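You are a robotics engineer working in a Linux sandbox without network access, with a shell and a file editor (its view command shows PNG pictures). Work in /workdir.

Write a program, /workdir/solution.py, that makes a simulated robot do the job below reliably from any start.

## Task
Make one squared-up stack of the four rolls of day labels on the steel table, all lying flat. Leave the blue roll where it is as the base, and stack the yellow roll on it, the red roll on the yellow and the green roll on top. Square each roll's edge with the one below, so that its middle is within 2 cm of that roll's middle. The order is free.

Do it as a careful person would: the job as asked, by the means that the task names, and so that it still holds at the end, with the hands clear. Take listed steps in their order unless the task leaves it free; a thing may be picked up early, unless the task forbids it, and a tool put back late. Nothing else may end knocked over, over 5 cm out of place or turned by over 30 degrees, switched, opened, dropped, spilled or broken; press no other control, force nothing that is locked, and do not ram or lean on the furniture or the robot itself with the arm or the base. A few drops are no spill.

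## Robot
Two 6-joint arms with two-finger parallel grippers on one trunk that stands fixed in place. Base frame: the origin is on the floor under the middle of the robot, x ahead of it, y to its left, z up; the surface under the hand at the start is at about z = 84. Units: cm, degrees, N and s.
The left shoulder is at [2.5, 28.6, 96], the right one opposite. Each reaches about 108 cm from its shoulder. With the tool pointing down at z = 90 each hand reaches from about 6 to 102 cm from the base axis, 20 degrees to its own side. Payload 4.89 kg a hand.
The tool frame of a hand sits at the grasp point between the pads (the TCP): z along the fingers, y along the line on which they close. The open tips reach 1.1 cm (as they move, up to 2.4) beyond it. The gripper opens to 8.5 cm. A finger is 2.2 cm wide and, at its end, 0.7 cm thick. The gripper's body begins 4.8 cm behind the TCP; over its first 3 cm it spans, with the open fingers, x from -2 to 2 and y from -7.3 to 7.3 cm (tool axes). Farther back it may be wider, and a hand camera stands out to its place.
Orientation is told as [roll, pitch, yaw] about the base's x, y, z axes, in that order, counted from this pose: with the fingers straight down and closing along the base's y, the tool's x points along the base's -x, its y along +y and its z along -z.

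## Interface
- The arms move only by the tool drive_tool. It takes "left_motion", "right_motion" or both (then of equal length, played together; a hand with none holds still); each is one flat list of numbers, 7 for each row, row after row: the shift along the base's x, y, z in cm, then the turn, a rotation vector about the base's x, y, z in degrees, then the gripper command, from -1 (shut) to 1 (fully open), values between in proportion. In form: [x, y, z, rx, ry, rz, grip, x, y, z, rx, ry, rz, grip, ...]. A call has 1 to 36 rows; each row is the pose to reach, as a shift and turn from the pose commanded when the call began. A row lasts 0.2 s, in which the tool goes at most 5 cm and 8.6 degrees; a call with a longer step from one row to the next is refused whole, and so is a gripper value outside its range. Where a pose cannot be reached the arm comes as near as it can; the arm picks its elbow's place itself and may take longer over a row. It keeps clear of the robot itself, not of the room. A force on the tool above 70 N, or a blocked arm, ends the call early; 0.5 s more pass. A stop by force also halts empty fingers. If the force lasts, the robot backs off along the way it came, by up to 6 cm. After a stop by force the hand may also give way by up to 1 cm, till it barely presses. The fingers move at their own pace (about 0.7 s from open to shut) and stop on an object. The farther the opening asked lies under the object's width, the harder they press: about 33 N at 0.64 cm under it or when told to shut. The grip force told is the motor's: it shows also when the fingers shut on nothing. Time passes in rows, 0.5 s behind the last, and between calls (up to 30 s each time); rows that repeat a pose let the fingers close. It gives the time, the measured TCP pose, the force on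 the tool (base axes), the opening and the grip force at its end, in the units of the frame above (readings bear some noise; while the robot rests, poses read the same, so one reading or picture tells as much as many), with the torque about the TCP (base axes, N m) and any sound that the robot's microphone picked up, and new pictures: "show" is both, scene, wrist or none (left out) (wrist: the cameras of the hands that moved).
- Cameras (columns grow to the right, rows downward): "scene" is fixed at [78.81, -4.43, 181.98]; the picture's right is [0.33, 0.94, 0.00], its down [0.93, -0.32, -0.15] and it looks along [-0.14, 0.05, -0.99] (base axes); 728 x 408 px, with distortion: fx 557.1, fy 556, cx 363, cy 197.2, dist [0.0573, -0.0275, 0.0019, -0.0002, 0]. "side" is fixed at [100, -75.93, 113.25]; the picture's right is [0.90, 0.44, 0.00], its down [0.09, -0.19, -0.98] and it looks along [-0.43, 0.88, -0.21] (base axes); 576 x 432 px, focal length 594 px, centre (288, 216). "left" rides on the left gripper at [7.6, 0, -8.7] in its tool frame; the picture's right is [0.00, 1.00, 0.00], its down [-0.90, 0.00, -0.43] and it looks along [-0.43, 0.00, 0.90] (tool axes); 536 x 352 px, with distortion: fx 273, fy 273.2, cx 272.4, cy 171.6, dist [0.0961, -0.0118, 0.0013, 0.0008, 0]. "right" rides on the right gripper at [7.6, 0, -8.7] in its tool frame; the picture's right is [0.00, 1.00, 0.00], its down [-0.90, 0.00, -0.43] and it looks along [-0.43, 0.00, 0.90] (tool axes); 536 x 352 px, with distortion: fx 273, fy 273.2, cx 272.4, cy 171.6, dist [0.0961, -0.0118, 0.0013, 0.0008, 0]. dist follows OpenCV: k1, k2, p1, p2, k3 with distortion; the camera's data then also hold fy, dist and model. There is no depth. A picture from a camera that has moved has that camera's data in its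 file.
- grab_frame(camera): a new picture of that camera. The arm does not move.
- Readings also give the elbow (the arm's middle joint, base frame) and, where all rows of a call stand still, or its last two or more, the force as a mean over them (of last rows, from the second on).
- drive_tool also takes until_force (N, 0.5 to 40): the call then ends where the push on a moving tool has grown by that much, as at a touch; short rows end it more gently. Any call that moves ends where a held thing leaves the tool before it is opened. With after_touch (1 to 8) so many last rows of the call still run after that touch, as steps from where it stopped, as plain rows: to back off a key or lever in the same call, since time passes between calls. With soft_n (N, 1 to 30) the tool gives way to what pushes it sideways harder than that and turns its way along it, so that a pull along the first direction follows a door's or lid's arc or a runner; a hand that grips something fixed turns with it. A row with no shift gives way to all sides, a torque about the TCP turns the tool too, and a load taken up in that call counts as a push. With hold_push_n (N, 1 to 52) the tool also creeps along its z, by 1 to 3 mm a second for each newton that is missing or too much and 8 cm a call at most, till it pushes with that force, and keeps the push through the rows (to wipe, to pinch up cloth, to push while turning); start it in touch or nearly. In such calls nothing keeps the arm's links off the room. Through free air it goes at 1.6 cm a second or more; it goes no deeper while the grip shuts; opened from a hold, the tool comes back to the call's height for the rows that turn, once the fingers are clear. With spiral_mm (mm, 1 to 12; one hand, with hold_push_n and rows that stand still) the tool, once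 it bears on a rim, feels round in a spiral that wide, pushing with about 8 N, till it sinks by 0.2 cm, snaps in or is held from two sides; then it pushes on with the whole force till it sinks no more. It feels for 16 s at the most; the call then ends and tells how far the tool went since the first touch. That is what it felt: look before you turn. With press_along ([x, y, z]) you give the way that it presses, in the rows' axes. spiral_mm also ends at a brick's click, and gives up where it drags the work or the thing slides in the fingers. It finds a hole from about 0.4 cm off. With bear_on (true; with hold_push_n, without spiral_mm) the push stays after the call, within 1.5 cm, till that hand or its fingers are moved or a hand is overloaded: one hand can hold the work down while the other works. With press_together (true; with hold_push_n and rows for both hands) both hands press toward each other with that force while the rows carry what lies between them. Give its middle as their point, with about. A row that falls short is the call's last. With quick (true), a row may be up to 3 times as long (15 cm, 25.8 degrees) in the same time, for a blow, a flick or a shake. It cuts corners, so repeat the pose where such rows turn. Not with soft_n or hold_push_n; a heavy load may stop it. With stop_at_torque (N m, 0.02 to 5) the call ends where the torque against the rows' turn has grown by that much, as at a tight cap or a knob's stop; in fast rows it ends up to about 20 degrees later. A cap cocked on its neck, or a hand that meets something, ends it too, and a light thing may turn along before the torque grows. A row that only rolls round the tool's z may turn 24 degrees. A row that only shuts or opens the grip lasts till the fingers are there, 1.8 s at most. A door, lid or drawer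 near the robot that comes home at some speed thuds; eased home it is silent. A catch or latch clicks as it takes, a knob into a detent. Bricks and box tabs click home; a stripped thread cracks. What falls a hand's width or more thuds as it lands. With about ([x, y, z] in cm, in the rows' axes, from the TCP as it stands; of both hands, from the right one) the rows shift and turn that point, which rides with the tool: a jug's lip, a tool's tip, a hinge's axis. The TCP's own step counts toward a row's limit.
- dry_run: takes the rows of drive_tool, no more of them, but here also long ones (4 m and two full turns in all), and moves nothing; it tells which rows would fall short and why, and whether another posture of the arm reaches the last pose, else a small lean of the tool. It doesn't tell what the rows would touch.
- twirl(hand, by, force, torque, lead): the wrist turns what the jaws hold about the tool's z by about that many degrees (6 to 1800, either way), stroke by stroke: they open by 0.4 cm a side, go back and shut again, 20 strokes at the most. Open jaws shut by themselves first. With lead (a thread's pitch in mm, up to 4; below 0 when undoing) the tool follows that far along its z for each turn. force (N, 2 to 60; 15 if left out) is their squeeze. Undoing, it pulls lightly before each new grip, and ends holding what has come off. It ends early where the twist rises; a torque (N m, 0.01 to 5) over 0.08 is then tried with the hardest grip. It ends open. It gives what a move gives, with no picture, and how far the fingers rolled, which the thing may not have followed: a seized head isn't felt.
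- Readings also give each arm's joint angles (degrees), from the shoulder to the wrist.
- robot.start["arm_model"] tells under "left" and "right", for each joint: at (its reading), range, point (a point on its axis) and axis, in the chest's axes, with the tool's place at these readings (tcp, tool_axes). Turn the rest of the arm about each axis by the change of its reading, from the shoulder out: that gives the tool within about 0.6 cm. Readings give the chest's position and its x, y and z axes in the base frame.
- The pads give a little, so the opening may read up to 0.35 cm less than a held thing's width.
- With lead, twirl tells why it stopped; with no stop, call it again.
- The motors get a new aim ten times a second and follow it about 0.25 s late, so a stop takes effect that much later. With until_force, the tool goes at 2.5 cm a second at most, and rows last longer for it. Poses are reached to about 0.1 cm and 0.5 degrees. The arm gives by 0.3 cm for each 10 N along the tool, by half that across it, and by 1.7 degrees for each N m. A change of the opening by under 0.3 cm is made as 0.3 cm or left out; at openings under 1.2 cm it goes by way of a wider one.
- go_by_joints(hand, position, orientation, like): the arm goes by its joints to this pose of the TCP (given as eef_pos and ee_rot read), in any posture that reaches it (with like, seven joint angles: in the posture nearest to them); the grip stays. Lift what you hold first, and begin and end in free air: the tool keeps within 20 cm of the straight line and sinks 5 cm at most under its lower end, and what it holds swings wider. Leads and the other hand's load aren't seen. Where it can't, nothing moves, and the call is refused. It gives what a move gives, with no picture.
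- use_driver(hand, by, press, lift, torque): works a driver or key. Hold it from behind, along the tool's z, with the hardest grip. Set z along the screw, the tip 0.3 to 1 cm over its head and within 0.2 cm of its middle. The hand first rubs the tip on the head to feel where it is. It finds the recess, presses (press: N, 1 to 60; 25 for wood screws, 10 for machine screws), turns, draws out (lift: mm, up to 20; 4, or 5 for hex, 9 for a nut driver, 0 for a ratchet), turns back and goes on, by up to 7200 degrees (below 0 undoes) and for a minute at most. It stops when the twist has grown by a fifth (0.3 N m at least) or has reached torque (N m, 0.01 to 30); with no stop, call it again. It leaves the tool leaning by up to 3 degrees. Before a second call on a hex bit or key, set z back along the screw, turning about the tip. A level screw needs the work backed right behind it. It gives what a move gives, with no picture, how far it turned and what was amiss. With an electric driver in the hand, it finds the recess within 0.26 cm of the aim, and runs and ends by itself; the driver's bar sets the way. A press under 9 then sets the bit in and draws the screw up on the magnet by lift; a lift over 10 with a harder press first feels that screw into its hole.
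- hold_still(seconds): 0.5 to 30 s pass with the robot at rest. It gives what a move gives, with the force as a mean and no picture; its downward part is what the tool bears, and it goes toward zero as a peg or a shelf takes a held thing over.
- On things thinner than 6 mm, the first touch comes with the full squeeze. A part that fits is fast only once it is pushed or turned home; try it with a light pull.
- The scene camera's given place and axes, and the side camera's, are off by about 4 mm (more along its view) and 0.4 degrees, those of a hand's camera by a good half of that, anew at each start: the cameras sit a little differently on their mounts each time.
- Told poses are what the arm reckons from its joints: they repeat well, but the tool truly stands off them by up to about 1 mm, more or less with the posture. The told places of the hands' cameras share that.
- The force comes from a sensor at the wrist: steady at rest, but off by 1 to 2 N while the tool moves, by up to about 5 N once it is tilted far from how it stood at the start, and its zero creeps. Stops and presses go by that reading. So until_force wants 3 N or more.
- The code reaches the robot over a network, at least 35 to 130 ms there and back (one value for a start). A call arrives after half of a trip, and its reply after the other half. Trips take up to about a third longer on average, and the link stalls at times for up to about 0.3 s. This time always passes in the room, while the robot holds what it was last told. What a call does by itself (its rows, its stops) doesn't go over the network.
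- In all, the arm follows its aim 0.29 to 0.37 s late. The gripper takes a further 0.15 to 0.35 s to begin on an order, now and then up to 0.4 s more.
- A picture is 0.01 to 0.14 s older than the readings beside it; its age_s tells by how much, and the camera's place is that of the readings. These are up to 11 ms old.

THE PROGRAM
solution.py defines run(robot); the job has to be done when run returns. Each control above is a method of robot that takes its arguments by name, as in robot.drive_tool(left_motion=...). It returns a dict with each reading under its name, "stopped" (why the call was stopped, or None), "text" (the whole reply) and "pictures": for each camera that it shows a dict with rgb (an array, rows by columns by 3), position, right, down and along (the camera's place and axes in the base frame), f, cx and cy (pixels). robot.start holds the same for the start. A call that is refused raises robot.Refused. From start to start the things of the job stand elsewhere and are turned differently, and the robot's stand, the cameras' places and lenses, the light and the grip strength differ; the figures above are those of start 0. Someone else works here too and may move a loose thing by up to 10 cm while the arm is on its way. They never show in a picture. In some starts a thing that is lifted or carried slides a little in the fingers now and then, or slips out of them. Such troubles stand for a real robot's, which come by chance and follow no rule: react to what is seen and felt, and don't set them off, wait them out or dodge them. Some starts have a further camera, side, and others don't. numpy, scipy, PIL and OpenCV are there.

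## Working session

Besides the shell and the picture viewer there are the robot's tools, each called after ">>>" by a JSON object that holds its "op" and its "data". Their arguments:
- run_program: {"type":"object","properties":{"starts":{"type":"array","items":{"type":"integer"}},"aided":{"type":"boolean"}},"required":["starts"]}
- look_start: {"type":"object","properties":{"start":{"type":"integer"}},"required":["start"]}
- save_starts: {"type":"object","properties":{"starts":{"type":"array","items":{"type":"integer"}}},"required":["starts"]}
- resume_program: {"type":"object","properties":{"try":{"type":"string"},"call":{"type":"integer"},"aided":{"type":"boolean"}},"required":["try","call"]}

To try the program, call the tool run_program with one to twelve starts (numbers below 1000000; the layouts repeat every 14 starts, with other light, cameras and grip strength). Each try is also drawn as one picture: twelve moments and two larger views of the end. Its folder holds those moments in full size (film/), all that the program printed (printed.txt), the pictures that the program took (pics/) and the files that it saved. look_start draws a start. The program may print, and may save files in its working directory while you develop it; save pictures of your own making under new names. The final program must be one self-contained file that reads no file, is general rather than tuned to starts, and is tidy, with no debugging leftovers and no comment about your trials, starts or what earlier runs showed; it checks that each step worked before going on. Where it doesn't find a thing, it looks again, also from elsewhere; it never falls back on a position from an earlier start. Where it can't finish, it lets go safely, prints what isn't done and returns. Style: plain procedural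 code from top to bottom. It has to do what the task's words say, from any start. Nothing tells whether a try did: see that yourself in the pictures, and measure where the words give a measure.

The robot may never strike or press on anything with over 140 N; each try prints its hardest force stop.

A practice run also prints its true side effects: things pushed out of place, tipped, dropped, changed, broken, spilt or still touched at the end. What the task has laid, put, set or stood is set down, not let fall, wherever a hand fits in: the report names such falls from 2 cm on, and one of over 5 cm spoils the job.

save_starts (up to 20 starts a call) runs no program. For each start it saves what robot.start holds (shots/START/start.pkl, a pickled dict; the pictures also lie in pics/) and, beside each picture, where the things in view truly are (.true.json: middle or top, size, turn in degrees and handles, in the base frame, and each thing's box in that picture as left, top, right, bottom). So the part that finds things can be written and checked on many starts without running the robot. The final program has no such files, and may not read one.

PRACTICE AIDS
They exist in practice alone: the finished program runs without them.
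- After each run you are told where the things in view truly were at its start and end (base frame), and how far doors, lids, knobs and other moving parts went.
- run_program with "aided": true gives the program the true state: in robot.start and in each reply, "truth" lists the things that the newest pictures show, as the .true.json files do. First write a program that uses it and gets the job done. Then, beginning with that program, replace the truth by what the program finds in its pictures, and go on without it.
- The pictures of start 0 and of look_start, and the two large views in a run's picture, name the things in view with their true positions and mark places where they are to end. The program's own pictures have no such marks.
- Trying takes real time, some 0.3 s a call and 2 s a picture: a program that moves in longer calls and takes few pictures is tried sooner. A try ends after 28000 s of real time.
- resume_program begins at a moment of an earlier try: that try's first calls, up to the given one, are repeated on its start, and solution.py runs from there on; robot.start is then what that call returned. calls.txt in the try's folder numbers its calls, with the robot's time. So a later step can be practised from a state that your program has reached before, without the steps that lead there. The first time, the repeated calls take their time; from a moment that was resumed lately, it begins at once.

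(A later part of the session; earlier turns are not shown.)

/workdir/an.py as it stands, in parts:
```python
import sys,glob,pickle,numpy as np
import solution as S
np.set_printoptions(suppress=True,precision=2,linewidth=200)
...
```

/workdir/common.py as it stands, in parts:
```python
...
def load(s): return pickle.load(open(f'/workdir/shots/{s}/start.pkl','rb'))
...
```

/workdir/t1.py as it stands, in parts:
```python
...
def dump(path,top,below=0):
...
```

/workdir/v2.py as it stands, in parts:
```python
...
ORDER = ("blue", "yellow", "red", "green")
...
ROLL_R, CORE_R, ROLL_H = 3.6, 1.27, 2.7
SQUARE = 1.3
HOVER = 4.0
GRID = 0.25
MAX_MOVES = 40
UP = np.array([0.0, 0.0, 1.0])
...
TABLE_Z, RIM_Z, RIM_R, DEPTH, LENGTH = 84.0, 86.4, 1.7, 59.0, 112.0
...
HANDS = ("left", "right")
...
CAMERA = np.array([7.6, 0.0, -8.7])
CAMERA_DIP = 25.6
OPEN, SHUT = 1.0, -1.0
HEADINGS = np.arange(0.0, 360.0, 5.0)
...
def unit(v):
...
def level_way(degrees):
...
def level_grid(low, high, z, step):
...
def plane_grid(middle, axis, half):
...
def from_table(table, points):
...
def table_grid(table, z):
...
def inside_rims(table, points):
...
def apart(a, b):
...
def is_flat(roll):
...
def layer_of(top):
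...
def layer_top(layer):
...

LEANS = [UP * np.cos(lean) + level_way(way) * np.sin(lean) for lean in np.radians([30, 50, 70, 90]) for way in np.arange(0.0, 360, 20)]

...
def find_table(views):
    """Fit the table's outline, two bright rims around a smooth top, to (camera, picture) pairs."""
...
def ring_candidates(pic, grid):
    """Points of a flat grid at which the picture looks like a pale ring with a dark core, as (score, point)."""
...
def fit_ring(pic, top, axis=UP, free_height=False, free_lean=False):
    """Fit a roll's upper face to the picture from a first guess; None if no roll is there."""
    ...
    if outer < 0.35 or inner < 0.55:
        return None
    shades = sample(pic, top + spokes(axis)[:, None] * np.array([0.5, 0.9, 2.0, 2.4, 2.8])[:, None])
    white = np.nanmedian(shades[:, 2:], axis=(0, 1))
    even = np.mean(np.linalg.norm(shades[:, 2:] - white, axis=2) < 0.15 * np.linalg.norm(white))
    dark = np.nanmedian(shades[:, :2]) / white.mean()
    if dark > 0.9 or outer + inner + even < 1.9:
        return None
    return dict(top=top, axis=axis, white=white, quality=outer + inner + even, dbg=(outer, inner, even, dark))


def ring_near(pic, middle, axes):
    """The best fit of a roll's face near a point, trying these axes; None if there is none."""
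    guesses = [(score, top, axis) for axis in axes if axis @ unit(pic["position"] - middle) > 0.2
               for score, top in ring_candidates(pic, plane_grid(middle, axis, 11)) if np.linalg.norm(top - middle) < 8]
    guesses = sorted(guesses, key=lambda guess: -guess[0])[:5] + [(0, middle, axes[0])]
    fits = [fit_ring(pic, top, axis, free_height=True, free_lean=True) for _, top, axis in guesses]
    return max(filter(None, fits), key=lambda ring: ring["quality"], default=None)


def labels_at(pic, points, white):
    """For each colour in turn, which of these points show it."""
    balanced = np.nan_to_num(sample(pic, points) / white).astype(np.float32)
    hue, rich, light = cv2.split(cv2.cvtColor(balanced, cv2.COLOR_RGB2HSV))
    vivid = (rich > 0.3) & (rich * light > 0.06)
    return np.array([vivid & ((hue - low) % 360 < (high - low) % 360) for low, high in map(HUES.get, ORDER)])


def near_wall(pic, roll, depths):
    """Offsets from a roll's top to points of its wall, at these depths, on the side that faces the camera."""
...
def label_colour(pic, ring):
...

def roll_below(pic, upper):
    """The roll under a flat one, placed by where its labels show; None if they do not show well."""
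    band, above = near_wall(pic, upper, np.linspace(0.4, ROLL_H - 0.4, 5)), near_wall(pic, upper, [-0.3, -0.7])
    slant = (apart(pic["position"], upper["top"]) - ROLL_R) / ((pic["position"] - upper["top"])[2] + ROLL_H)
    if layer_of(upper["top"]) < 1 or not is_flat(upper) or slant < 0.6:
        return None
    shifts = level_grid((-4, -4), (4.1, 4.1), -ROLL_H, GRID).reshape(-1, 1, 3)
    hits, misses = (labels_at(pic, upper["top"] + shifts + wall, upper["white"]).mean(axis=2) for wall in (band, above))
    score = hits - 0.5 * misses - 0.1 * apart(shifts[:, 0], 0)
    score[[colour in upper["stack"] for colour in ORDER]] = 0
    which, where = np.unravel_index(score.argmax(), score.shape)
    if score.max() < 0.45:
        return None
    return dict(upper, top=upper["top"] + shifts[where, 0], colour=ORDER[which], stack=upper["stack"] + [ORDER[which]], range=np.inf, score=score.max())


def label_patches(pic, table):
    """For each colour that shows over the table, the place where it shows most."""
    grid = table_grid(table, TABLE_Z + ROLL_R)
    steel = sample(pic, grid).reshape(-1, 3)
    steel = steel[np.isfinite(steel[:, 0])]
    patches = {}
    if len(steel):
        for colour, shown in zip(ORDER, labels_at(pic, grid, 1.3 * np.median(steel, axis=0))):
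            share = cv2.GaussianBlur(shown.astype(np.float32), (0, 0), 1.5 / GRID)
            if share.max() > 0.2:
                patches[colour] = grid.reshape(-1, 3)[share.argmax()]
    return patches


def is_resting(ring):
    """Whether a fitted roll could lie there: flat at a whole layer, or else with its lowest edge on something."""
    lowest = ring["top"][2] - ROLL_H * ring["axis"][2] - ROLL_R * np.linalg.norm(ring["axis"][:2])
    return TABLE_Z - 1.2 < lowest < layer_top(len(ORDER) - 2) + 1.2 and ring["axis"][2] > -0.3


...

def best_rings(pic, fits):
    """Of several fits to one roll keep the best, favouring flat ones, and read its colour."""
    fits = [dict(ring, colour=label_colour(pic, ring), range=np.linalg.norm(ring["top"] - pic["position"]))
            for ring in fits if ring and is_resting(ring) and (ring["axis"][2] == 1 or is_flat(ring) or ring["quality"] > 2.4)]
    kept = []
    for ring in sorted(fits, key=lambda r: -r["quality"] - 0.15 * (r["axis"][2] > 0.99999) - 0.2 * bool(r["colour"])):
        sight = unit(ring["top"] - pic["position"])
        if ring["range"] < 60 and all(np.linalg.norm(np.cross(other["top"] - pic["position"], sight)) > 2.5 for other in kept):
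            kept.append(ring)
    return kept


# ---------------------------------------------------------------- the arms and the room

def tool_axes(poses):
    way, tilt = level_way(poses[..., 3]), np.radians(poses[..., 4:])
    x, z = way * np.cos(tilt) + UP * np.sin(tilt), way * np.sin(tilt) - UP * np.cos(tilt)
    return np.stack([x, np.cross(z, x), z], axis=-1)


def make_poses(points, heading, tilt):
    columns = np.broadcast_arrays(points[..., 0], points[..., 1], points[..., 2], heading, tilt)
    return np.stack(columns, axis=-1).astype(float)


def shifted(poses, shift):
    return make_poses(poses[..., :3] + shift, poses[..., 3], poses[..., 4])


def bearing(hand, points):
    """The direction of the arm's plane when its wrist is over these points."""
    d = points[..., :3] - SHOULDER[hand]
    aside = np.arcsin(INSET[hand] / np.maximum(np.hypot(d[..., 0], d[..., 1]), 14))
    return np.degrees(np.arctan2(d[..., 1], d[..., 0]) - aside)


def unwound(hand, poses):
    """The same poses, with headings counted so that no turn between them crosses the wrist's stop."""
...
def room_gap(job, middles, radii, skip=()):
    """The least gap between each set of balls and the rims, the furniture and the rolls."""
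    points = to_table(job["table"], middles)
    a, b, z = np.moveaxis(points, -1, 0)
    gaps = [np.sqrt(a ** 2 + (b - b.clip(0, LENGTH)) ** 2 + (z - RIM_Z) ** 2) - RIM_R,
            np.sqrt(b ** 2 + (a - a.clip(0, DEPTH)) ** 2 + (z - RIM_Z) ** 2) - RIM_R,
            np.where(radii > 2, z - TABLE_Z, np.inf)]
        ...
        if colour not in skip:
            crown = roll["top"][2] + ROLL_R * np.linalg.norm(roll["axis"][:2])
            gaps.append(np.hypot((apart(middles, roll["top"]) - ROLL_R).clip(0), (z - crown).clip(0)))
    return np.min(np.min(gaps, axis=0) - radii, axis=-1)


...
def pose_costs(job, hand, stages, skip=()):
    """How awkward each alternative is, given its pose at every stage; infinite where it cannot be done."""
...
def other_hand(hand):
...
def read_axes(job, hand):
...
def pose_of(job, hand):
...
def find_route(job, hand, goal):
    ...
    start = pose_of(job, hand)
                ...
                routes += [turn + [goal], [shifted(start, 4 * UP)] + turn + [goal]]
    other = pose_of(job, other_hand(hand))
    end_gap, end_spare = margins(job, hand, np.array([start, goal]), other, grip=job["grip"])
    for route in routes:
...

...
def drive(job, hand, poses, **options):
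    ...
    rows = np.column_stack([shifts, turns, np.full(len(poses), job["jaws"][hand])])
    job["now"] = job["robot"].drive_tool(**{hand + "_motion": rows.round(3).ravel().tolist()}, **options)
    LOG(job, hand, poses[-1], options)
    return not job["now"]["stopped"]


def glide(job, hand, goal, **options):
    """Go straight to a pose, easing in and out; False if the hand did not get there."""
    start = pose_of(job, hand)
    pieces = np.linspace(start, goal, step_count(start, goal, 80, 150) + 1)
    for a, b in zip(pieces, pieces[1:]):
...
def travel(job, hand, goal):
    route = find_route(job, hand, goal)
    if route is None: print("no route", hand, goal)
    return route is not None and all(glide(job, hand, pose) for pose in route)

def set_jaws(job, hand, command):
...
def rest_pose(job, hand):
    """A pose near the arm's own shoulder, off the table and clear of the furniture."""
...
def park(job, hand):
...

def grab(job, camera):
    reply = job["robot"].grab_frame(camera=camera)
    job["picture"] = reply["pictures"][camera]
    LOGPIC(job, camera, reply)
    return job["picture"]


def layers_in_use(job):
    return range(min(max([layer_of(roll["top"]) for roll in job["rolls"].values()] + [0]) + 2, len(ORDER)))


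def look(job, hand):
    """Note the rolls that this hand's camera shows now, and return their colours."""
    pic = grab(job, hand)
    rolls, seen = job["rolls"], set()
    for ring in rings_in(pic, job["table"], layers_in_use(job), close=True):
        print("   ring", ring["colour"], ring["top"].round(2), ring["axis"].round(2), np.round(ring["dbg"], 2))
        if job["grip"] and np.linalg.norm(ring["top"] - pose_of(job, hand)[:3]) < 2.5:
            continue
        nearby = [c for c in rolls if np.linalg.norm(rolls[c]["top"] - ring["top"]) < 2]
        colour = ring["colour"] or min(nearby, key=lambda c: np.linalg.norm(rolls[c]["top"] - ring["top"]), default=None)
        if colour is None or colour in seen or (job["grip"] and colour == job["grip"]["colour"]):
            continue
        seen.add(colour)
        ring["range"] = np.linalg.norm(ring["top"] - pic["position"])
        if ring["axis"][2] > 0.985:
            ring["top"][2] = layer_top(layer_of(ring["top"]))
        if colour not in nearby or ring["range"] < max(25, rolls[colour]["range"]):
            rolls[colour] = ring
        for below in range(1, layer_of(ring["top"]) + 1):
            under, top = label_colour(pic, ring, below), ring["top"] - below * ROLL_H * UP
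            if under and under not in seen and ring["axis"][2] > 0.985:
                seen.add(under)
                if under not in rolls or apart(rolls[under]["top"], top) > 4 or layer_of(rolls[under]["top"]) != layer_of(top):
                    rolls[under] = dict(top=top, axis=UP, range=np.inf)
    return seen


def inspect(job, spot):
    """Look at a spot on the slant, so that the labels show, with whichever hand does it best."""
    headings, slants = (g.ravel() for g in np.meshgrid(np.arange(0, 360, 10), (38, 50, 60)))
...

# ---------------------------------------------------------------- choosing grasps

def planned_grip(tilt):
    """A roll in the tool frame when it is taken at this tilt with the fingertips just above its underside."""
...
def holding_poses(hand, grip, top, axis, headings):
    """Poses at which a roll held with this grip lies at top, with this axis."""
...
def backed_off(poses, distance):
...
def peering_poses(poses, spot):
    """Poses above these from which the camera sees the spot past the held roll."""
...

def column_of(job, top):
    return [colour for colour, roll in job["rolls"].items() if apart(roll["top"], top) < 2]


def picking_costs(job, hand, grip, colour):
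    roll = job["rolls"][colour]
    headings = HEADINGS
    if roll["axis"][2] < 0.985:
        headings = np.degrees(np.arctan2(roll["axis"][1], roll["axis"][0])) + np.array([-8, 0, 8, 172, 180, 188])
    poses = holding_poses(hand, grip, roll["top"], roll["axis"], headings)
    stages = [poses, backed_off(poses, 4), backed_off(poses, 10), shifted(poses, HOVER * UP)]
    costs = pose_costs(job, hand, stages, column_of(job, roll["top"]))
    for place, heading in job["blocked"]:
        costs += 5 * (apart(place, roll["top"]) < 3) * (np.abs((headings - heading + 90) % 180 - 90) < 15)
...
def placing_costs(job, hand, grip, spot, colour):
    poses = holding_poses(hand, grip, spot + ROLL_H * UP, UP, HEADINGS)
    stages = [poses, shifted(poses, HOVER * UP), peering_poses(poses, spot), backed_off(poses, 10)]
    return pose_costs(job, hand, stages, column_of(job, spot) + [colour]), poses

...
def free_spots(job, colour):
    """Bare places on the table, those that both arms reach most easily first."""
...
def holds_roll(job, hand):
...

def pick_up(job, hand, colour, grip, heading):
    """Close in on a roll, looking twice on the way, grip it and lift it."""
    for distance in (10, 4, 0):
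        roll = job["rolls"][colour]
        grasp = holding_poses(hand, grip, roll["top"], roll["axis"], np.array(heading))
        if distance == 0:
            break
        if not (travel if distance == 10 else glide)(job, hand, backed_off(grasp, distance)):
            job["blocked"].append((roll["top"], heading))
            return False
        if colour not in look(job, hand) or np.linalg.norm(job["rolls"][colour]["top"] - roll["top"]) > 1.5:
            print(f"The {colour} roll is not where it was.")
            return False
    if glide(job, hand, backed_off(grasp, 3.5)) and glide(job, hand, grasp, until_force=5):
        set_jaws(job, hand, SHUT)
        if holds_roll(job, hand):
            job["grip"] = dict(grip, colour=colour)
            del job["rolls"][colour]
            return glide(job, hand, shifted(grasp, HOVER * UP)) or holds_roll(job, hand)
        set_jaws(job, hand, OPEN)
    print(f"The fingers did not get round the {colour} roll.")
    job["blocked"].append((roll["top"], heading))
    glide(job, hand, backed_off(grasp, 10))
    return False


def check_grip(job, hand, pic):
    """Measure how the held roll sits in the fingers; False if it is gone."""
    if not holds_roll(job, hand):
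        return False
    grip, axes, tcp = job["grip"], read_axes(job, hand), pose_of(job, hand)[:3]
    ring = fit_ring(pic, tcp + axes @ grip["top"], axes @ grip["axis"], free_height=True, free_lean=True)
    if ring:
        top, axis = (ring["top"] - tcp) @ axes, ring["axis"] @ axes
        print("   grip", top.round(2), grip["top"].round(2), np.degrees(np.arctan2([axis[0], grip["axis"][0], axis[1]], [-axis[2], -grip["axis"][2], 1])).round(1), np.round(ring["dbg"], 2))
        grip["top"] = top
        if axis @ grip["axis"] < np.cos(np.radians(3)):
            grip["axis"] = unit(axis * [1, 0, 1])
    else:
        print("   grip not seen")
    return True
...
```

```bash
cd /workdir && python3 - <<'E'
s=open('v2.py').read()
def swap(a,b,new):
    global s
    i=s.index(a); j=s.index(b,i) if b else len(s); s=s[:i]+new+s[j:]

i=s.index('LEANS = ['); j=s.index('\n',i); s=s[:i]+s[j+2:]
s=s.replace('''    return dict(top=top, axis=axis, white=white, quality=outer + inner + even, dbg=(outer, inner, even, dark))''',
'''    return dict(top=top, axis=axis, white=white, quality=outer + inner + even - 0.15 * free_lean)''')
swap('def roll_below','def label_patches','''def roll_below(pic, upper, colours):
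    """Which of these colours lies under a flat roll, and where, by its labels; None if they do not show well."""
    sight = pic["position"] - upper["top"]
    if layer_of(upper["top"]) < 1 or not is_flat(upper) or apart(sight, 0) - ROLL_R < 0.6 * (sight[2] + ROLL_H):
        return None
    band, above = near_wall(pic, upper, np.linspace(0.4, ROLL_H - 0.4, 5)), near_wall(pic, upper, [-0.3, -0.7])
    shifts = level_grid((-4, -4), (4.1, 4.1), -ROLL_H, GRID).reshape(-1, 1, 3)
    hits, misses = (labels_at(pic, upper["top"] + shifts + wall, upper["white"]).mean(axis=2) for wall in (band, above))
    score = (hits - 0.5 * misses - 0.1 * apart(shifts[:, 0], 0)) * np.isin(ORDER, colours)[:, None]
    which, where = np.unravel_index(score.argmax(), score.shape)
    return dict(upper, top=upper["top"] + shifts[where, 0], colour=ORDER[which]) if score.max() > 0.45 else None


''')
swap('def is_resting','# ---------------------------------------------------------------- the arms','''def best_rings(pic, fits):
    """Of the fits that could be a roll at rest, the best for each roll, with its colour if that shows."""
    rings = []
    for ring in filter(None, fits):
        lowest = ring["top"][2] - ROLL_H * ring["axis"][2] - ROLL_R * apart(ring["axis"], 0)
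        distance = np.linalg.norm(ring["top"] - pic["position"])
        rests = TABLE_Z - 1.2 < lowest < layer_top(len(ORDER) - 2) + 1.2 and ring["axis"][2] > -0.3
        if rests and distance < 52 and (is_flat(ring) or ring["quality"] > 2.3):
            rings.append(dict(ring, colour=label_colour(pic, ring), distance=distance))
    kept = []
    for ring in sorted(rings, key=lambda r: -r["quality"] - 0.2 * bool(r["colour"])):
        sight = unit(ring["top"] - pic["position"])
        if all(np.linalg.norm(np.cross(other["top"] - pic["position"], sight)) > 2.5 for other in kept):
            kept.append(ring)
    return kept


def rings_in(pic, table, layers, leaning):
    """The rolls whose faces show in a hand's picture: level ones in these layers, and those known to lean."""
    fits = [ring_near(pic, roll["top"], [roll["axis"]]) for roll in leaning]
    for layer in layers:
        for score, guess in ring_candidates(pic, table_grid(table, layer_top(layer))):
            level = fit_ring(pic, guess, free_height=True)
            fits.append(level)
            if score > 0.5 and (level is None or level["quality"] < 2.8):
                fits.append(fit_ring(pic, guess, free_height=True, free_lean=True))
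    return best_rings(pic, fits)


def leaning_ring(pic, patch):
    """A roll that leans or stands on edge at a patch of colour, as a list of one or none."""
    axes = [UP * np.cos(lean) + way * np.sin(lean)
            for lean in np.radians([30, 50, 70, 90]) for way in level_way(np.arange(0.0, 360, 20))]
    return [ring for ring in best_rings(pic, [ring_near(pic, patch, axes)]) if ring["colour"]]


''')
s=s.replace('''            crown = roll["top"][2] + ROLL_R * np.linalg.norm(roll["axis"][:2])
            gaps.append(np.hypot((apart(middles, roll["top"]) - ROLL_R).clip(0), (z - crown).clip(0)))''','''            offset = middles - roll["top"]
            over = offset @ roll["axis"]
            beside = np.linalg.norm(np.cross(offset, roll["axis"]), axis=-1) - ROLL_R
            gaps.append(np.hypot(beside.clip(0), np.maximum(over, -ROLL_H - over).clip(0)))''')
s=s.replace('''    other = pose_of(job, other_hand(hand))
    end_gap''','''    if job["grip"]:
        routes.sort(key=lambda route: inside_rims(job["table"], np.array([start] + route)[:-1]).min() < min(5, inside_rims(job["table"], start)))
    other = pose_of(job, other_hand(hand))
    end_gap''')
swap('    job["now"] = job["robot"].drive_tool','def glide','''    try:
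        job["now"] = job["robot"].drive_tool(**{hand + "_motion": rows.round(3).ravel().tolist()}, **options)
    except job["robot"].Refused as refusal:
        print(f"A move of the {hand} hand was refused: {refusal}")
        return False
    return not job["now"]["stopped"]


''')
s=s.replace('''    if route is None: print("no route", hand, goal)
''','')
swap('def grab(job','# ---------------------------------------------------------------- choosing grasps','''def grab(job, camera):
    job["picture"] = job["robot"].grab_frame(camera=camera)["pictures"][camera]
    return job["picture"]


def column_of(job, top):
    return [colour for colour, roll in job["rolls"].items() if apart(roll["top"], top) < 2]


def lying_on(job, colour):
    """The rolls that lie or lean on this one, the highest first."""
    rolls = job["rolls"]
    middles = {c: roll["top"] - ROLL_H / 2 * roll["axis"] for c, roll in rolls.items()}
    over = [c for c in rolls if middles[c][2] > middles[colour][2] + 0.7 and apart(middles[c], middles[colour]) < 6.8]
    return sorted(over, key=lambda c: -middles[c][2])


def stack_height(job):
    """How many rolls, from the blue one up, lie flat and square in their places."""
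    rolls = job["rolls"]
    for layer, colour in enumerate(ORDER):
        if colour not in rolls or layer_of(rolls[colour]["top"]) != layer or not is_flat(rolls[colour]):
            return layer
        if layer and apart(rolls[colour]["top"], rolls[ORDER[layer - 1]]["top"]) > SQUARE:
            return layer
    return len(ORDER)


def note_rings(job, rings):
    """Enter the rings of the newest picture, and the rolls under them; return the colours accounted for."""
    rolls, seen = job["rolls"], set()
    free = [colour for colour in ORDER if not (job["grip"] and colour == job["grip"]["colour"])]
    for ring in rings:
        off = {colour: np.linalg.norm(roll["top"] - ring["top"]) for colour, roll in rolls.items()}
        nearby = sorted((colour for colour in off if off[colour] < 2), key=off.get)
        colour = ring["colour"] or (nearby[0] if nearby else None)
        if colour not in free or colour in seen:
            continue
        if is_flat(ring):
            ring["top"][2], ring["axis"] = layer_top(layer_of(ring["top"])), UP
        if colour not in nearby or ring["distance"] < max(36, rolls[colour]["distance"]):
            rolls[colour] = ring
        seen.add(colour)
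        while lower := roll_below(job["picture"], ring, [c for c in free if c not in seen]):
            ring = rolls[lower["colour"]] = lower
            seen.add(lower["colour"])
        seen.update(c for c in column_of(job, ring["top"]) if layer_of(rolls[c]["top"]) < layer_of(ring["top"]))
    return seen


def look(job, hand):
    """Note the rolls that this hand's camera shows now, and return their colours."""
    highest = max([layer_of(roll["top"]) for roll in job["rolls"].values()], default=0)
    leaning = [roll for roll in job["rolls"].values() if not is_flat(roll)]
    rings = rings_in(grab(job, hand), job["table"], range(min(highest + 2, len(ORDER))), leaning)
    return note_rings(job, [ring for ring in rings if np.linalg.norm(ring["top"] - pose_of(job, hand)[:3]) > 3])


def inspect(job, spot):
    """Look at a spot on the slant, so that the labels show, from a side not lately used; return the colours seen."""
    headings, slants = (g.ravel() for g in np.meshgrid(np.arange(0, 360, 10), (40, 50, 58)))
    eyes = spot + 32 * (level_way(headings) * np.sin(np.radians(slants))[:, None] + UP * np.cos(np.radians(slants))[:, None])
    poses = make_poses(eyes, headings, CAMERA_DIP - slants)
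    poses = shifted(poses, -tool_axes(poses) @ CAMERA)
    behind_rim = inside_rims(job["table"], spot + (eyes - spot) * 5 / (eyes - spot)[:, 2:]) < 5
    used = sum(apart(eyes, eye) < 24 for place, eye in job["views"] if apart(place, spot) < 5)
    poor_view = np.abs(slants - 54) / 8 + 2 * behind_rim + 5 * used + 3 * (poses[:, 2] < layer_top(len(ORDER)))
    choices = []
    for hand in HANDS:
        options = unwound(hand, poses)
        way = np.linalg.norm((options - pose_of(job, hand)) * [1, 1, 1, 0.2, 0.2], axis=1)
        costs = pose_costs(job, hand, [options]) + way / 60 + poor_view
        choices += [(cost, hand, pose) for cost, pose in zip(costs, options) if np.isfinite(cost)]
    for _, hand, pose in sorted(choices, key=lambda choice: choice[0])[:12:3]:
        if park(job, other_hand(hand)) and travel(job, hand, pose):
            seen = look(job, hand)
            job["views"].append((spot, job["picture"]["position"]))
            for colour, patch in label_patches(job["picture"], job["table"]).items():
                if colour not in seen:
                    seen |= note_rings(job, leaning_ring(job["picture"], patch))
            return seen
    return set()


def survey(job):
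    """Find all rolls afresh: where the scene camera hints at one, where they were last, then all over the table."""
    for hand in HANDS:
        park(job, hand)
    pic = grab(job, "scene")
    rings = [fit_ring(pic, guess) for _, guess in ring_candidates(pic, table_grid(job["table"], layer_top(0)))]
    spots = [ring["top"] for ring in sorted(filter(None, rings), key=lambda ring: -ring["quality"])]
    spots += [roll["top"] for roll in job["rolls"].values()] + list(label_patches(pic, job["table"]).values())
    sweep = [from_table(job["table"], np.array([a, b, layer_top(0)])) for b in (14, 42, 70, 96) for a in (14, 44)]
    seen, job["views"] = set(), []
    for spot in 2 * spots + sweep + spots + sweep:
        if len(seen) < len(ORDER) and not any(apart(job["rolls"][colour]["top"], spot) < 3 for colour in seen):
            seen |= inspect(job, spot)
    job["rolls"] = {colour: roll for colour, roll in job["rolls"].items() if colour in seen}


def stack_is_sound(job):
    """Look at the finished stack from two sides."""
    job["views"] = []
    return all(ORDER[-1] in inspect(job, job["rolls"][ORDER[-1]]["top"]) and stack_height(job) == len(ORDER) for _ in range(2))


''')
swap('def column_of(job, top):\n    return [colour for colour, roll in job["rolls"].items() if apart(roll["top"], top) < 2]\n\n\ndef picking_costs','def picking_costs','')
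s=s.replace('''    if roll["axis"][2] < 0.985:
        headings''','''    if not is_flat(roll):
        headings''')
s=s.replace('''    costs = pose_costs(job, hand, stages, column_of(job, roll["top"]))
''','''    costs = pose_costs(job, hand, stages, column_of(job, roll["top"]))
''')
s=s.replace('''    stages = [poses, shifted(poses, HOVER * UP), peering_poses(poses, spot), backed_off(poses, 10)]
    return pose_costs(job, hand, stages, column_of(job, spot) + [colour]), poses''','''    peering = peering_poses(poses, spot)
    stages = [poses, shifted(poses, HOVER * UP), peering, backed_off(poses, 10)]
    over_rim = 0.4 * (6 - inside_rims(job["table"], peering)).clip(0)
    return pose_costs(job, hand, stages, column_of(job, spot) + [colour]) + over_rim, poses''')

swap('def pick_up',None,'''def pick_up(job, hand, colour, grip, heading):
    """Close in on a roll, looking twice on the way, and grip it; False if it is not in the fingers."""
    def grasp():
        return holding_poses(hand, grip, job["rolls"][colour]["top"], job["rolls"][colour]["axis"], np.array(heading))

    job["failed"].append((job["rolls"][colour]["top"], heading))
    for move, distance in ((travel, 10), (glide, 4)):
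        planned = grasp()
        if not move(job, hand, backed_off(planned, distance)):
            return False
        found = colour in look(job, hand) and not lying_on(job, colour)
        if not found or np.linalg.norm(grasp()[:3] - planned[:3]) > 1.5 or abs(grasp()[4] - planned[4]) > 12:
            print(f"The {colour} roll is not as it was last seen.")
            glide(job, hand, backed_off(planned, 10))
            return False
    if glide(job, hand, backed_off(grasp(), 3.5)) and glide(job, hand, grasp(), until_force=5):
        set_jaws(job, hand, SHUT)
        if holds_roll(job, hand):
            job["grip"] = dict(grip, colour=colour)
            job["failed"].pop()
            del job["rolls"][colour]
            return True
        set_jaws(job, hand, OPEN)
    print(f"The fingers did not get round the {colour} roll.")
    glide(job, hand, backed_off(grasp(), 10))
    return False


def measure_grip(job, hand):
    """Find in the newest picture how the held roll sits in the fingers."""
    grip, axes, tcp = job["grip"], read_axes(job, hand), pose_of(job, hand)[:3]
    pitched = [Rotation.from_rotvec([0, pitch, 0], degrees=True).apply(grip["axis"]) for pitch in (0, -12, 12)]
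    ring = ring_near(job["picture"], tcp + axes @ grip["top"], [axes @ axis for axis in pitched], reach=3.5)
    if ring:
        grip["top"], axis = (ring["top"] - tcp) @ axes, ring["axis"] @ axes
        if axis @ grip["axis"] < np.cos(np.radians(3)):
            grip["axis"] = unit(axis * [1, 0, 1])


def lower_and_release(job, hand, pose):
    """Lower the held roll onto its place by touch and let go; False if it met something else or nothing."""
    above = shifted(pose, HOVER * UP)
    if not glide(job, hand, above):
        return False
    if glide(job, hand, shifted(pose, 0.7 * UP), until_force=4):
        drive(job, hand, shifted(pose, np.arange(0.6, -1.2, -0.1)[:, None] * UP), until_force=3.5)
    if not holds_roll(job, hand):
        return False
    if not job["now"]["stopped"] or pose_of(job, hand)[2] > pose[2] + 1.2:
        glide(job, hand, above)
        return False
    set_jaws(job, hand, OPEN)
    grip, job["grip"] = job["grip"], None
    job["rolls"][grip["colour"]] = dict(top=pose[:3] + tool_axes(pose) @ grip["top"], axis=UP, distance=np.inf)
    glide(job, hand, backed_off(pose, 10))
    return True


def peer_at(job, hand, pose, spot, base):
    """Look past the held roll at the place for it, from up to three points; False if the roll named base is not there."""
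    for aside in (0, -6.5, 6.5):
        if holds_roll(job, hand) and travel(job, hand, shifted(peering_poses(pose, spot), aside * level_way(pose[3]))):
            seen = look(job, hand)
            measure_grip(job, hand)
            if base is None or base in seen:
                return True
    return False


def put_down(job, hand, spot, base=None):
    """Set the held roll on the roll named base, or else on the bare table at spot."""
    for _ in range(4):
        costs, poses = placing_costs(job, hand, job["grip"], spot, job["grip"]["colour"])
        costs = costs + np.abs(poses[:, 3] - pose_of(job, hand)[3]) / 180
        pose = poses[costs.argmin()]
        if not np.isfinite(costs.min()) or not peer_at(job, hand, pose, spot, base):
            return False
        if base:
            spot = job["rolls"][base]["top"]
            if ORDER[stack_height(job) - 1] != base or lying_on(job, base):
                return False
        elif any(apart(roll["top"], spot) < 11 for roll in job["rolls"].values()):
            return False
        final = holding_poses(hand, job["grip"], spot + ROLL_H * UP, UP, np.array(pose[3]))
        if np.linalg.norm(final[:3] - pose[:3]) < 2 and abs(final[4] - pose[4]) < 8 and lower_and_release(job, hand, final):
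            return True
    return False


def let_go(job, hand):
    """Empty the hand where it is; what is still in it is first lowered until it rests on something."""
    set_jaws(job, hand, SHUT)
    pose = pose_of(job, hand)
    if job["now"][hand + "_gripper_width"] > 1:
        glide(job, hand, shifted(pose, (TABLE_Z + 2 - pose[2]) * UP), until_force=4)
    else:
        print(f"The {job['grip']['colour']} roll slipped out of the fingers.")
    set_jaws(job, hand, OPEN)
    job["grip"] = None
    glide(job, hand, shifted(pose_of(job, hand), 5 * UP))


def move_roll(job, colour, base):
    """Bring a roll onto the roll named base; with none, or if one grasp cannot do it, to a bare spot.

    False if the roll is not seen afterwards."""
    spot = job["rolls"][base]["top"] if base else None
    plan = plan_move(job, colour, spot) if base else (np.inf,)
    if plan[0] > 12:
        for free in free_spots(job, colour)[:12:4]:
            detour = plan_move(job, colour, free)
            if detour[0] + 4 < plan[0]:
                plan, spot, base = detour, free, None
                break
    if not np.isfinite(plan[0]):
        print(f"No grasp reaches the {colour} roll.")
        return False
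    _, hand, grip, heading = plan
    if not (park(job, other_hand(hand)) and pick_up(job, hand, colour, grip, heading)):
        return colour in inspect(job, job["rolls"][colour]["top"])
    glide(job, hand, shifted(pose_of(job, hand), HOVER * UP))
    if put_down(job, hand, spot, base):
        return colour in look(job, hand)
    if not any(holds_roll(job, hand) and put_down(job, hand, free) for free in free_spots(job, colour)[::5]):
        let_go(job, hand)
    return False


def run(robot):
    job = dict(robot=robot, now=robot.start, rolls={}, grip=None, failed=[], views=[], jaws=dict.fromkeys(HANDS, OPEN))
    views = [(camera, pic) for camera, pic in robot.start["pictures"].items() if camera != "side"]
    job["table"] = find_table(views)
    job["rest"] = {hand: rest_pose(job, hand) for hand in HANDS}
    if all([park(job, hand) for hand in HANDS]):
        job["table"] = find_table(views + [("scene", grab(job, "scene"))])
    survey(job)

    done = False
    for _ in range(MAX_MOVES):
        height = stack_height(job)
        if height == len(ORDER):
            done = stack_is_sound(job)
            if done:
                break
            went_well = stack_height(job) < len(ORDER)
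        elif height == 0 or ORDER[height] not in job["rolls"]:
            went_well = False
        else:
            colour, base = ORDER[height], ORDER[height - 1]
            in_the_way = lying_on(job, colour) + [c for c in lying_on(job, base) if c != colour]
            went_well = move_roll(job, in_the_way[0], None) if in_the_way else move_roll(job, colour, base)
        if not went_well:
            survey(job)

    for hand in HANDS:
        if not park(job, hand):
            print(f"The {hand} hand could not go back to its resting place.")
    if done:
        print("The four rolls are stacked.")
    else:
        print("Not done: these rolls are not seen to be in their places:", ", ".join(ORDER[min(stack_height(job), 3):]))
''')
s=s.replace('job["blocked"]','job["failed"]')
swap('def ring_near','def labels_at','''def ring_near(pic, middle, axes, reach=8.0):
    """The best fit of a roll's face within reach of a point, trying these axes; None if there is none."""
    guesses = [(score, top, axis) for axis in axes if axis @ unit(pic["position"] - middle) > 0.15
               for score, top in ring_candidates(pic, plane_grid(middle, axis, reach + ROLL_R + 1))]
    guesses = sorted(guesses, key=lambda guess: -guess[0])[:5] + [(0, middle, axes[0])]
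    fits = [fit_ring(pic, top, axis, free_height=True, free_lean=True) for _, top, axis in guesses]
    fits = [ring for ring in fits if ring and np.linalg.norm(ring["top"] - middle) < reach]
    return max(fits, key=lambda ring: ring["quality"], default=None)


''')
open('core.py','w').write(s)
E
cat > debug_tail.py <<'E'


# ======================================================================== DEBUG
import builtins, pickle, copy, time
np.set_printoptions(suppress=True, precision=2, linewidth=250)
_LOG = open("log.txt", "w")
_N = {'monday': 'blue', 'tuesday': 'yellow', 'wednesday': 'red', 'friday': 'green'}
MODE = "@MODE@"


def log(*a):
    builtins.print(*a, file=_LOG, flush=True)


def print(*a):
    log(*a)
    builtins.print(*a)


_drive, _note, _plan, _meas, _survey, _route, _run, _inspect = drive, note_rings, plan_move, measure_grip, survey, find_route, run, inspect


def drive(job, hand, poses, **options):
    ok = _drive(job, hand, poses, **options)
    n = job["now"]
    log(f"  {n['time_s']:6.1f} {hand} to {poses[-1].round(1)} err {(pose_of(job, hand) - poses[-1]).round(2)} F {n[hand + '_ft_force']} w {n[hand + '_gripper_width']} {options or ''} {(n['stopped'] or '')[:70]}", [l[:80] for l in n["text"].split("\n") if "sound" in l.lower() or "short" in l.lower() or "heard" in l.lower()] or "")
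    return ok


def grab(job, camera):
    reply = job["robot"].grab_frame(camera=camera)
    job["picture"] = reply["pictures"][camera]
    job["npic"] = job.get("npic", 0) + 1
    truth = {_N[t["name"].split()[0]]: t for t in reply.get("truth", []) if t["name"].split()[0] in _N}
    rec = dict(pic=job["picture"], camera=camera, truth=truth, grip=copy.deepcopy(job["grip"]), rolls=copy.deepcopy(job["rolls"]), table=job["table"], time=job["now"]["time_s"])
    if camera in HANDS:
        rec.update(pose=pose_of(job, camera), axes=read_axes(job, camera), width=job["now"][camera + "_gripper_width"])
    pickle.dump(rec, open(f"rec{job['npic']:03d}.pkl", "wb"))
    log(f" PIC {job['npic']} {camera}", {c: t["centre"] + ([t["tilt"]] if t["tilt"] > 2 else []) for c, t in truth.items()} or "")
    return job["picture"]


def note_rings(job, rings):
    for r in rings:
        log("   ring", r["colour"], r["top"], r["axis"] if not is_flat(r) else "", f"q {r['quality']:.2f} d {r['distance']:.0f}")
    seen = _note(job, rings)
    log("   seen", sorted(seen), "height", stack_height(job))
    return seen


def plan_move(job, colour, spot):
    p = _plan(job, colour, spot)
    log("plan", colour, spot, round(float(p[0]), 1), p[1], p[2] and round(float(np.degrees(np.arctan2(p[2]["axis"][0], -p[2]["axis"][2])))), p[3])
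    return p


def measure_grip(job, hand):
    old = copy.deepcopy(job["grip"])
    _meas(job, hand)
    g = job["grip"]
    log("   grip", "NOT SEEN" if np.all(old["top"] == g["top"]) else g["top"] - old["top"], round(float(np.degrees(np.arccos(min(1, g["axis"] @ old["axis"])))), 1))


def find_route(job, hand, goal):
    r = _route(job, hand, goal)
    if r is None:
        print("no route", hand, goal)
    return r


def survey(job):
    log("SURVEY", job["table"]["corner"], job["table"]["yaw"])
    _survey(job)
    log("SURVEYED", {c: (r["top"], r["axis"][2].round(2)) for c, r in job["rolls"].items()})
    if MODE and not job.get("sabotaged"):
        job["sabotaged"] = True
        sabotage(job)
        job["rolls"].pop("yellow", None)
        survey(job)


def sabotage(job):
    rng = np.random.default_rng(int(job["picture"]["rgb"].sum()) % 100000)
    mode = rng.choice(MODE.split(","))
    blue = job["rolls"]["blue"]["top"]
    if mode == "wheel":
        best = (np.inf,)
        spot = free_spots(job, "yellow")[rng.integers(0, 25)]
        for hand in HANDS:
            for t in (40, 45, 50, -30):
                g = planned_grip(t)
                c, poses = picking_costs(job, hand, g, "yellow")
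                for h in rng.permutation(HEADINGS)[:24]:
                    axis = level_way(np.array(h)) * np.sign(t)
                    place = holding_poses(hand, g, spot + 3.6 * UP + 1.35 * axis, axis, np.array([h]))
                    c2 = pose_costs(job, hand, [place, shifted(place, 5 * UP), backed_off(place, 10)], ["yellow"])[0]
                    if c.min() < 15 and c2 < 8 and c.min() / 5 + rng.random() < best[0]:
                        best = (c.min() / 5 + rng.random(), hand, g, poses[c.argmin(), 3], place[0])
        _, hand, g, heading, place = best
        park(job, other_hand(hand))
        pick_up(job, hand, "yellow", g, heading)
        glide(job, hand, shifted(pose_of(job, hand), 6 * UP))
        travel(job, hand, shifted(place, 6 * UP))
        glide(job, hand, shifted(place, -1 * UP), until_force=4)
    else:
        colour = "yellow"
        if mode == "drop":
            for c, b in (("yellow", "blue"), ("red", "yellow"), ("green", "red"))[:rng.integers(0, 3)]:
                for _ in range(6):
                    if stack_height(job) <= ORDER.index(c) and not move_roll(job, c, b):
                        _survey(job)
            colour = ORDER[stack_height(job)]
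            blue = job["rolls"][ORDER[stack_height(job) - 1]]["top"]
        for _ in range(20):
            way = level_way(np.array(rng.uniform(0, 360)))
            spot = blue + way * (rng.uniform(2.5, 6.5) if mode == "drop" else rng.uniform(4.2, 5.5))
            if mode == "other":
                spot = job["rolls"]["red"]["top"] + way * rng.uniform(0, 5)
            cost, hand, g, heading = _plan(job, colour, spot + 2 * UP)
            if cost < 20:
                break
        else:
            print("no sabotage")
            return
        park(job, other_hand(hand))
        if not pick_up(job, hand, colour, g, heading):
            return
        glide(job, hand, shifted(pose_of(job, hand), 5 * UP))
        costs, poses = placing_costs(job, hand, job["grip"], spot + 2 * UP, colour)
        place = poses[costs.argmin()]
        travel(job, hand, shifted(place, 2 * UP))
        if mode != "drop":
            glide(job, hand, shifted(place, -2.5 * UP), until_force=4)
    set_jaws(job, hand, OPEN)
    held, job["grip"] = job["grip"], None
    glide(job, hand, backed_off(pose_of(job, hand), 10))
    print("sabotage", mode, held and held["colour"])
E
cat > build.sh <<'E'
#!/bin/sh
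# build.sh [mode]  -> solution.py = core + debug tail ; build.sh final -> core only
cd /workdir
if [ "$1" = final ]; then cp core.py solution.py; else cat core.py debug_tail.py | sed "s/@MODE@/$1/" > solution.py; fi
python3 -c "import ast;ast.parse(open('solution.py').read())"
E
chmod +x build.sh; ./build.sh; python3 -m pyflakes core.py 2>&1 | head; sed -i 's/import solution as S/import core as S/' an.py
cat > t5.py <<'E'
# in-hand fit under perturbed priors
import sys,glob,pickle,time,numpy as np,core as S
from scipy.spatial.transform import Rotation
np.set_printoptions(suppress=True,precision=2,linewidth=200)
rng=np.random.default_rng(0); n=bad=0; errs=[]
for f in sorted(sum([glob.glob(a+'/rec*.pkl') for a in sys.argv[1:]],[])):
    r=pickle.load(open(f,'rb'))
    if not(r['grip'] and r.get('width',0)>6.5): continue
    g=r['grip']; axes=r['axes']; tcp=r['pose'][:3]; ref=None
    for k in range(5):
        d=rng.normal(size=3)*[1,0,1]; d*=rng.uniform(.6,1.6)/np.linalg.norm(d)*(k>0); pitch=rng.uniform(-15,15)*(k>0)
        ax=Rotation.from_rotvec([0,pitch,0],degrees=True).apply(g['axis'])
        pitched=[Rotation.from_rotvec([0,p,0],degrees=True).apply(ax) for p in (0,-12,12)]
        ring=S.ring_near(r['pic'],tcp+axes@(g['top']+d),[axes@a for a in pitched],reach=3.5); n+=1
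        if ring is None: bad+=1; print(f,round(r['pose'][4]),'none',d,round(pitch)); continue
        top=(ring['top']-tcp)@axes; a=ring['axis']@axes
        if ref is None: ref=top,a
        e=np.linalg.norm(top-ref[0]); ea=np.degrees(np.arccos(min(1,a@ref[1])))
        if e>0.3 or ea>3: bad+=1; print(f,round(r['pose'][4]),'err',top-ref[0],ea.round(1),d,round(pitch),round(ring['quality'],2))
print(n,bad)
E
time python3 t5.py runs/007_start*
```

```text
python3.13: No module named pyflakes
runs/007_start12/rec021.pkl -20 none [-0.46  0.   -1.24] -12
runs/007_start12/rec021.pkl -20 none [ 0.26  0.   -1.49] 8
runs/007_start7/rec015.pkl -30 none [-1.11  0.   -1.02] 10
runs/007_start8/rec007.pkl -20 none [-0.86  0.   -0.8 ] 15
runs/007_start9/rec023.pkl -20 none [-0.62  0.   -1.33] -6
110 5
real	0m19.758s
user	0m19.630s
sys	0m0.144s
```

```bash
cd /workdir && wc -l core.py solution.py && ./build.sh wheel,lean,other && grep -n 'MODE = ' solution.py && ls runs
```

```text
  877 core.py
 1014 solution.py
 1891 total
885:MODE = "wheel,lean,other"
004_start0
005_start0
006_start1
006_start2
006_start3
006_start4
006_start5
006_start6
007_start10
007_start11
007_start12
007_start13
007_start7
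007_start8
007_start9
```

>>> {"op": "run_program", "data": {"starts": [14,15,21,23,24,25], "aided": true}}

```text
start 14: the program ran to its end; ended at 226 s after 90 calls; force stops 0; side effects: none; picture: runs/008_start14/film.png
truly, at the start (base frame, cm): tuesday label roll middle [63.8, -27.5, 85.3], turned 143.0 degrees; monday label roll middle [79.4, -18.0, 85.3], turned 107.0 degrees; wednesday label roll middle [86.3, 24.1, 85.3], turned -33.0 degrees; friday label roll middle [78.4, -0.4, 85.3], turned 28.0 degrees
truly, at the end (base frame, cm): tuesday label roll middle [79.3, -18.1, 88.0], turned 150.0 degrees; monday label roll middle [79.4, -18.0, 85.3], turned 107.0 degrees; wednesday label roll middle [79.3, -18.2, 90.7], turned -33.0 degrees; friday label roll middle [79.3, -18.2, 93.4], turned 28.0 degrees
sabotage lean yellow
The four rolls are stacked.

start 15: the program ran to its end; ended at 2186 s after 640 calls; force stops 0; side effects: none; picture: runs/008_start15/film.png
truly, at the start (base frame, cm): tuesday label roll middle [25.1, -70.6, 85.3], turned 25.0 degrees; monday label roll middle [39.0, -47.0, 85.3], turned 138.0 degrees; wednesday label roll middle [65.6, -27.3, 85.3], turned 157.0 degrees; friday label roll middle [58.2, -73.5, 85.3], turned 1.0 degrees
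truly, at the end (base frame, cm): tuesday label roll middle [35.0, -50.6, 87.1], turned 31.0 degrees; monday label roll middle [39.0, -47.0, 85.3], turned 138.0 degrees; wednesday label roll middle [65.6, -27.3, 85.3], turned 157.0 degrees; friday label roll middle [58.2, -73.5, 85.3], turned 1.0 degrees
truly, parts that move: scrap sink spray lever turns from 0 (shut) to 50 (open) degrees: 0 at the start, 0 to 0 on the way, 0 at the end
sabotage lean yellow
No grasp reaches the yellow roll.
No grasp reaches the yellow roll.
No grasp reaches the yellow roll.
No grasp reaches the yellow roll.
No grasp reaches the yellow roll.
No grasp reaches the yellow roll.
No grasp reaches the yellow roll.
No grasp reaches the yellow roll.
No grasp reaches the yellow roll.
No grasp reaches the yellow roll.
No grasp reaches the yellow roll.
No grasp reaches the yellow roll.
No grasp reaches the yellow roll.
No grasp reaches the yellow roll.
No grasp reaches the yellow roll.
No grasp reaches the yellow roll.
No grasp reaches the yellow roll.
No grasp reaches the yellow roll.
No grasp reaches the yellow roll.
No grasp reaches the yellow roll.
No grasp reaches the yellow roll.
No grasp reaches the yellow roll.
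No grasp reaches the yellow roll.
No grasp reaches the yellow roll.
No grasp reaches the yellow roll.
No grasp reaches the yellow roll.
No grasp reaches the yellow roll.
No grasp reaches the yellow roll.
No grasp reaches the yellow roll.
No grasp reaches the yellow roll.
No grasp reaches the yellow roll.
No grasp reaches the yellow roll.
No grasp reaches the yellow roll.
No grasp reaches the yellow roll.
No grasp reaches the yellow roll.
No grasp reaches the yellow roll.
No grasp reaches the yellow roll.
No grasp reaches the yellow roll.
No grasp reaches the yellow roll.
No grasp reaches the yellow roll.
Not done: these rolls are not seen to be in their places: yellow, red, green

start 21: the program ran to its end; ended at 260 s after 97 calls; force stops 0; side effects: none; picture: runs/008_start21/film.png
truly, at the start (base frame, cm): tuesday label roll middle [80.4, -47.8, 85.3], turned -2.0 degrees; monday label roll middle [74.6, 10.0, 85.3], turned 161.0 degrees; wednesday label roll middle [93.2, 15.4, 85.3], turned 32.0 degrees; friday label roll middle [103.2, -26.9, 85.3], turned 99.0 degrees
truly, at the end (base frame, cm): tuesday label roll middle [74.6, 10.0, 88.0], turned 132.0 degrees; monday label roll middle [74.6, 10.0, 85.3], turned 161.0 degrees; wednesday label roll middle [74.7, 10.0, 90.7], turned 32.0 degrees; friday label roll middle [74.7, 10.0, 93.4], turned 99.0 degrees
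truly, parts that move: dishwasher lift door slides from 0 (shut) to 440 (open) mm: 0 at the start, 0 to 0 on the way, 0 at the end
sabotage other yellow
The four rolls are stacked.

start 23: the program ran to its end; ended at 208 s after 85 calls; force stops 0; side effects: none; picture: runs/008_start23/film.png
truly, at the start (base frame, cm): tuesday label roll middle [69.1, -33.3, 85.3], turned -116.0 degrees; monday label roll middle [70.5, -9.2, 85.3], turned 124.0 degrees; wednesday label roll middle [77.1, 14.2, 85.3], turned 93.0 degrees; friday label roll middle [97.4, -14.0, 85.3], turned 19.0 degrees
truly, at the end (base frame, cm): tuesday label roll middle [70.6, -9.2, 88.0], turned -29.0 degrees; monday label roll middle [70.5, -9.2, 85.3], turned 124.0 degrees; wednesday label roll middle [70.6, -9.1, 90.7], turned 124.0 degrees; friday label roll middle [70.6, -9.1, 93.4], turned 19.0 degrees
sabotage wheel yellow
The four rolls are stacked.

start 24: the program ran to its end; ended at 258 s after 101 calls; force stops 0; side effects: none; picture: runs/008_start24/film.png
truly, at the start (base frame, cm): tuesday label roll middle [81.4, -24.1, 85.3], turned -83.0 degrees; monday label roll middle [64.4, 4.4, 85.3], turned -121.0 degrees; wednesday label roll middle [80.5, 43.0, 85.3], turned 64.0 degrees; friday label roll middle [82.7, 16.5, 85.3], turned -77.0 degrees
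truly, at the end (base frame, cm): tuesday label roll middle [64.4, 4.4, 88.0], turned -78.0 degrees; monday label roll middle [64.4, 4.4, 85.3], turned -121.0 degrees; wednesday label roll middle [64.3, 4.4, 90.7], turned 73.0 degrees; friday label roll middle [64.4, 4.4, 93.4], turned -77.0 degrees
truly, parts that move: dishwasher lift door slides from 0 (shut) to 440 (open) mm: 0 at the start, 0 to 0 on the way, 0 at the end
sabotage lean yellow
The yellow roll is not as it was last seen.
The yellow roll is not as it was last seen.
The four rolls are stacked.

start 25: the program ran to its end; ended at 238 s after 94 calls; force stops 0; side effects: none; picture: runs/008_start25/film.png
truly, at the start (base frame, cm): tuesday label roll middle [79.1, -40.1, 85.3], turned -94.0 degrees; monday label roll middle [89.9, -26.7, 85.3], turned -132.0 degrees; wednesday label roll middle [78.5, 10.4, 85.3], turned 66.0 degrees; friday label roll middle [92.9, 4.8, 85.3], turned 124.0 degrees
truly, at the end (base frame, cm): tuesday label roll middle [90.0, -26.6, 88.0], turned -54.0 degrees; monday label roll middle [89.9, -26.7, 85.3], turned -132.0 degrees; wednesday label roll middle [90.0, -26.6, 90.7], turned 70.0 degrees; friday label roll middle [90.1, -26.5, 93.4], turned 118.0 degrees
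sabotage wheel yellow
The four rolls are stacked.
```

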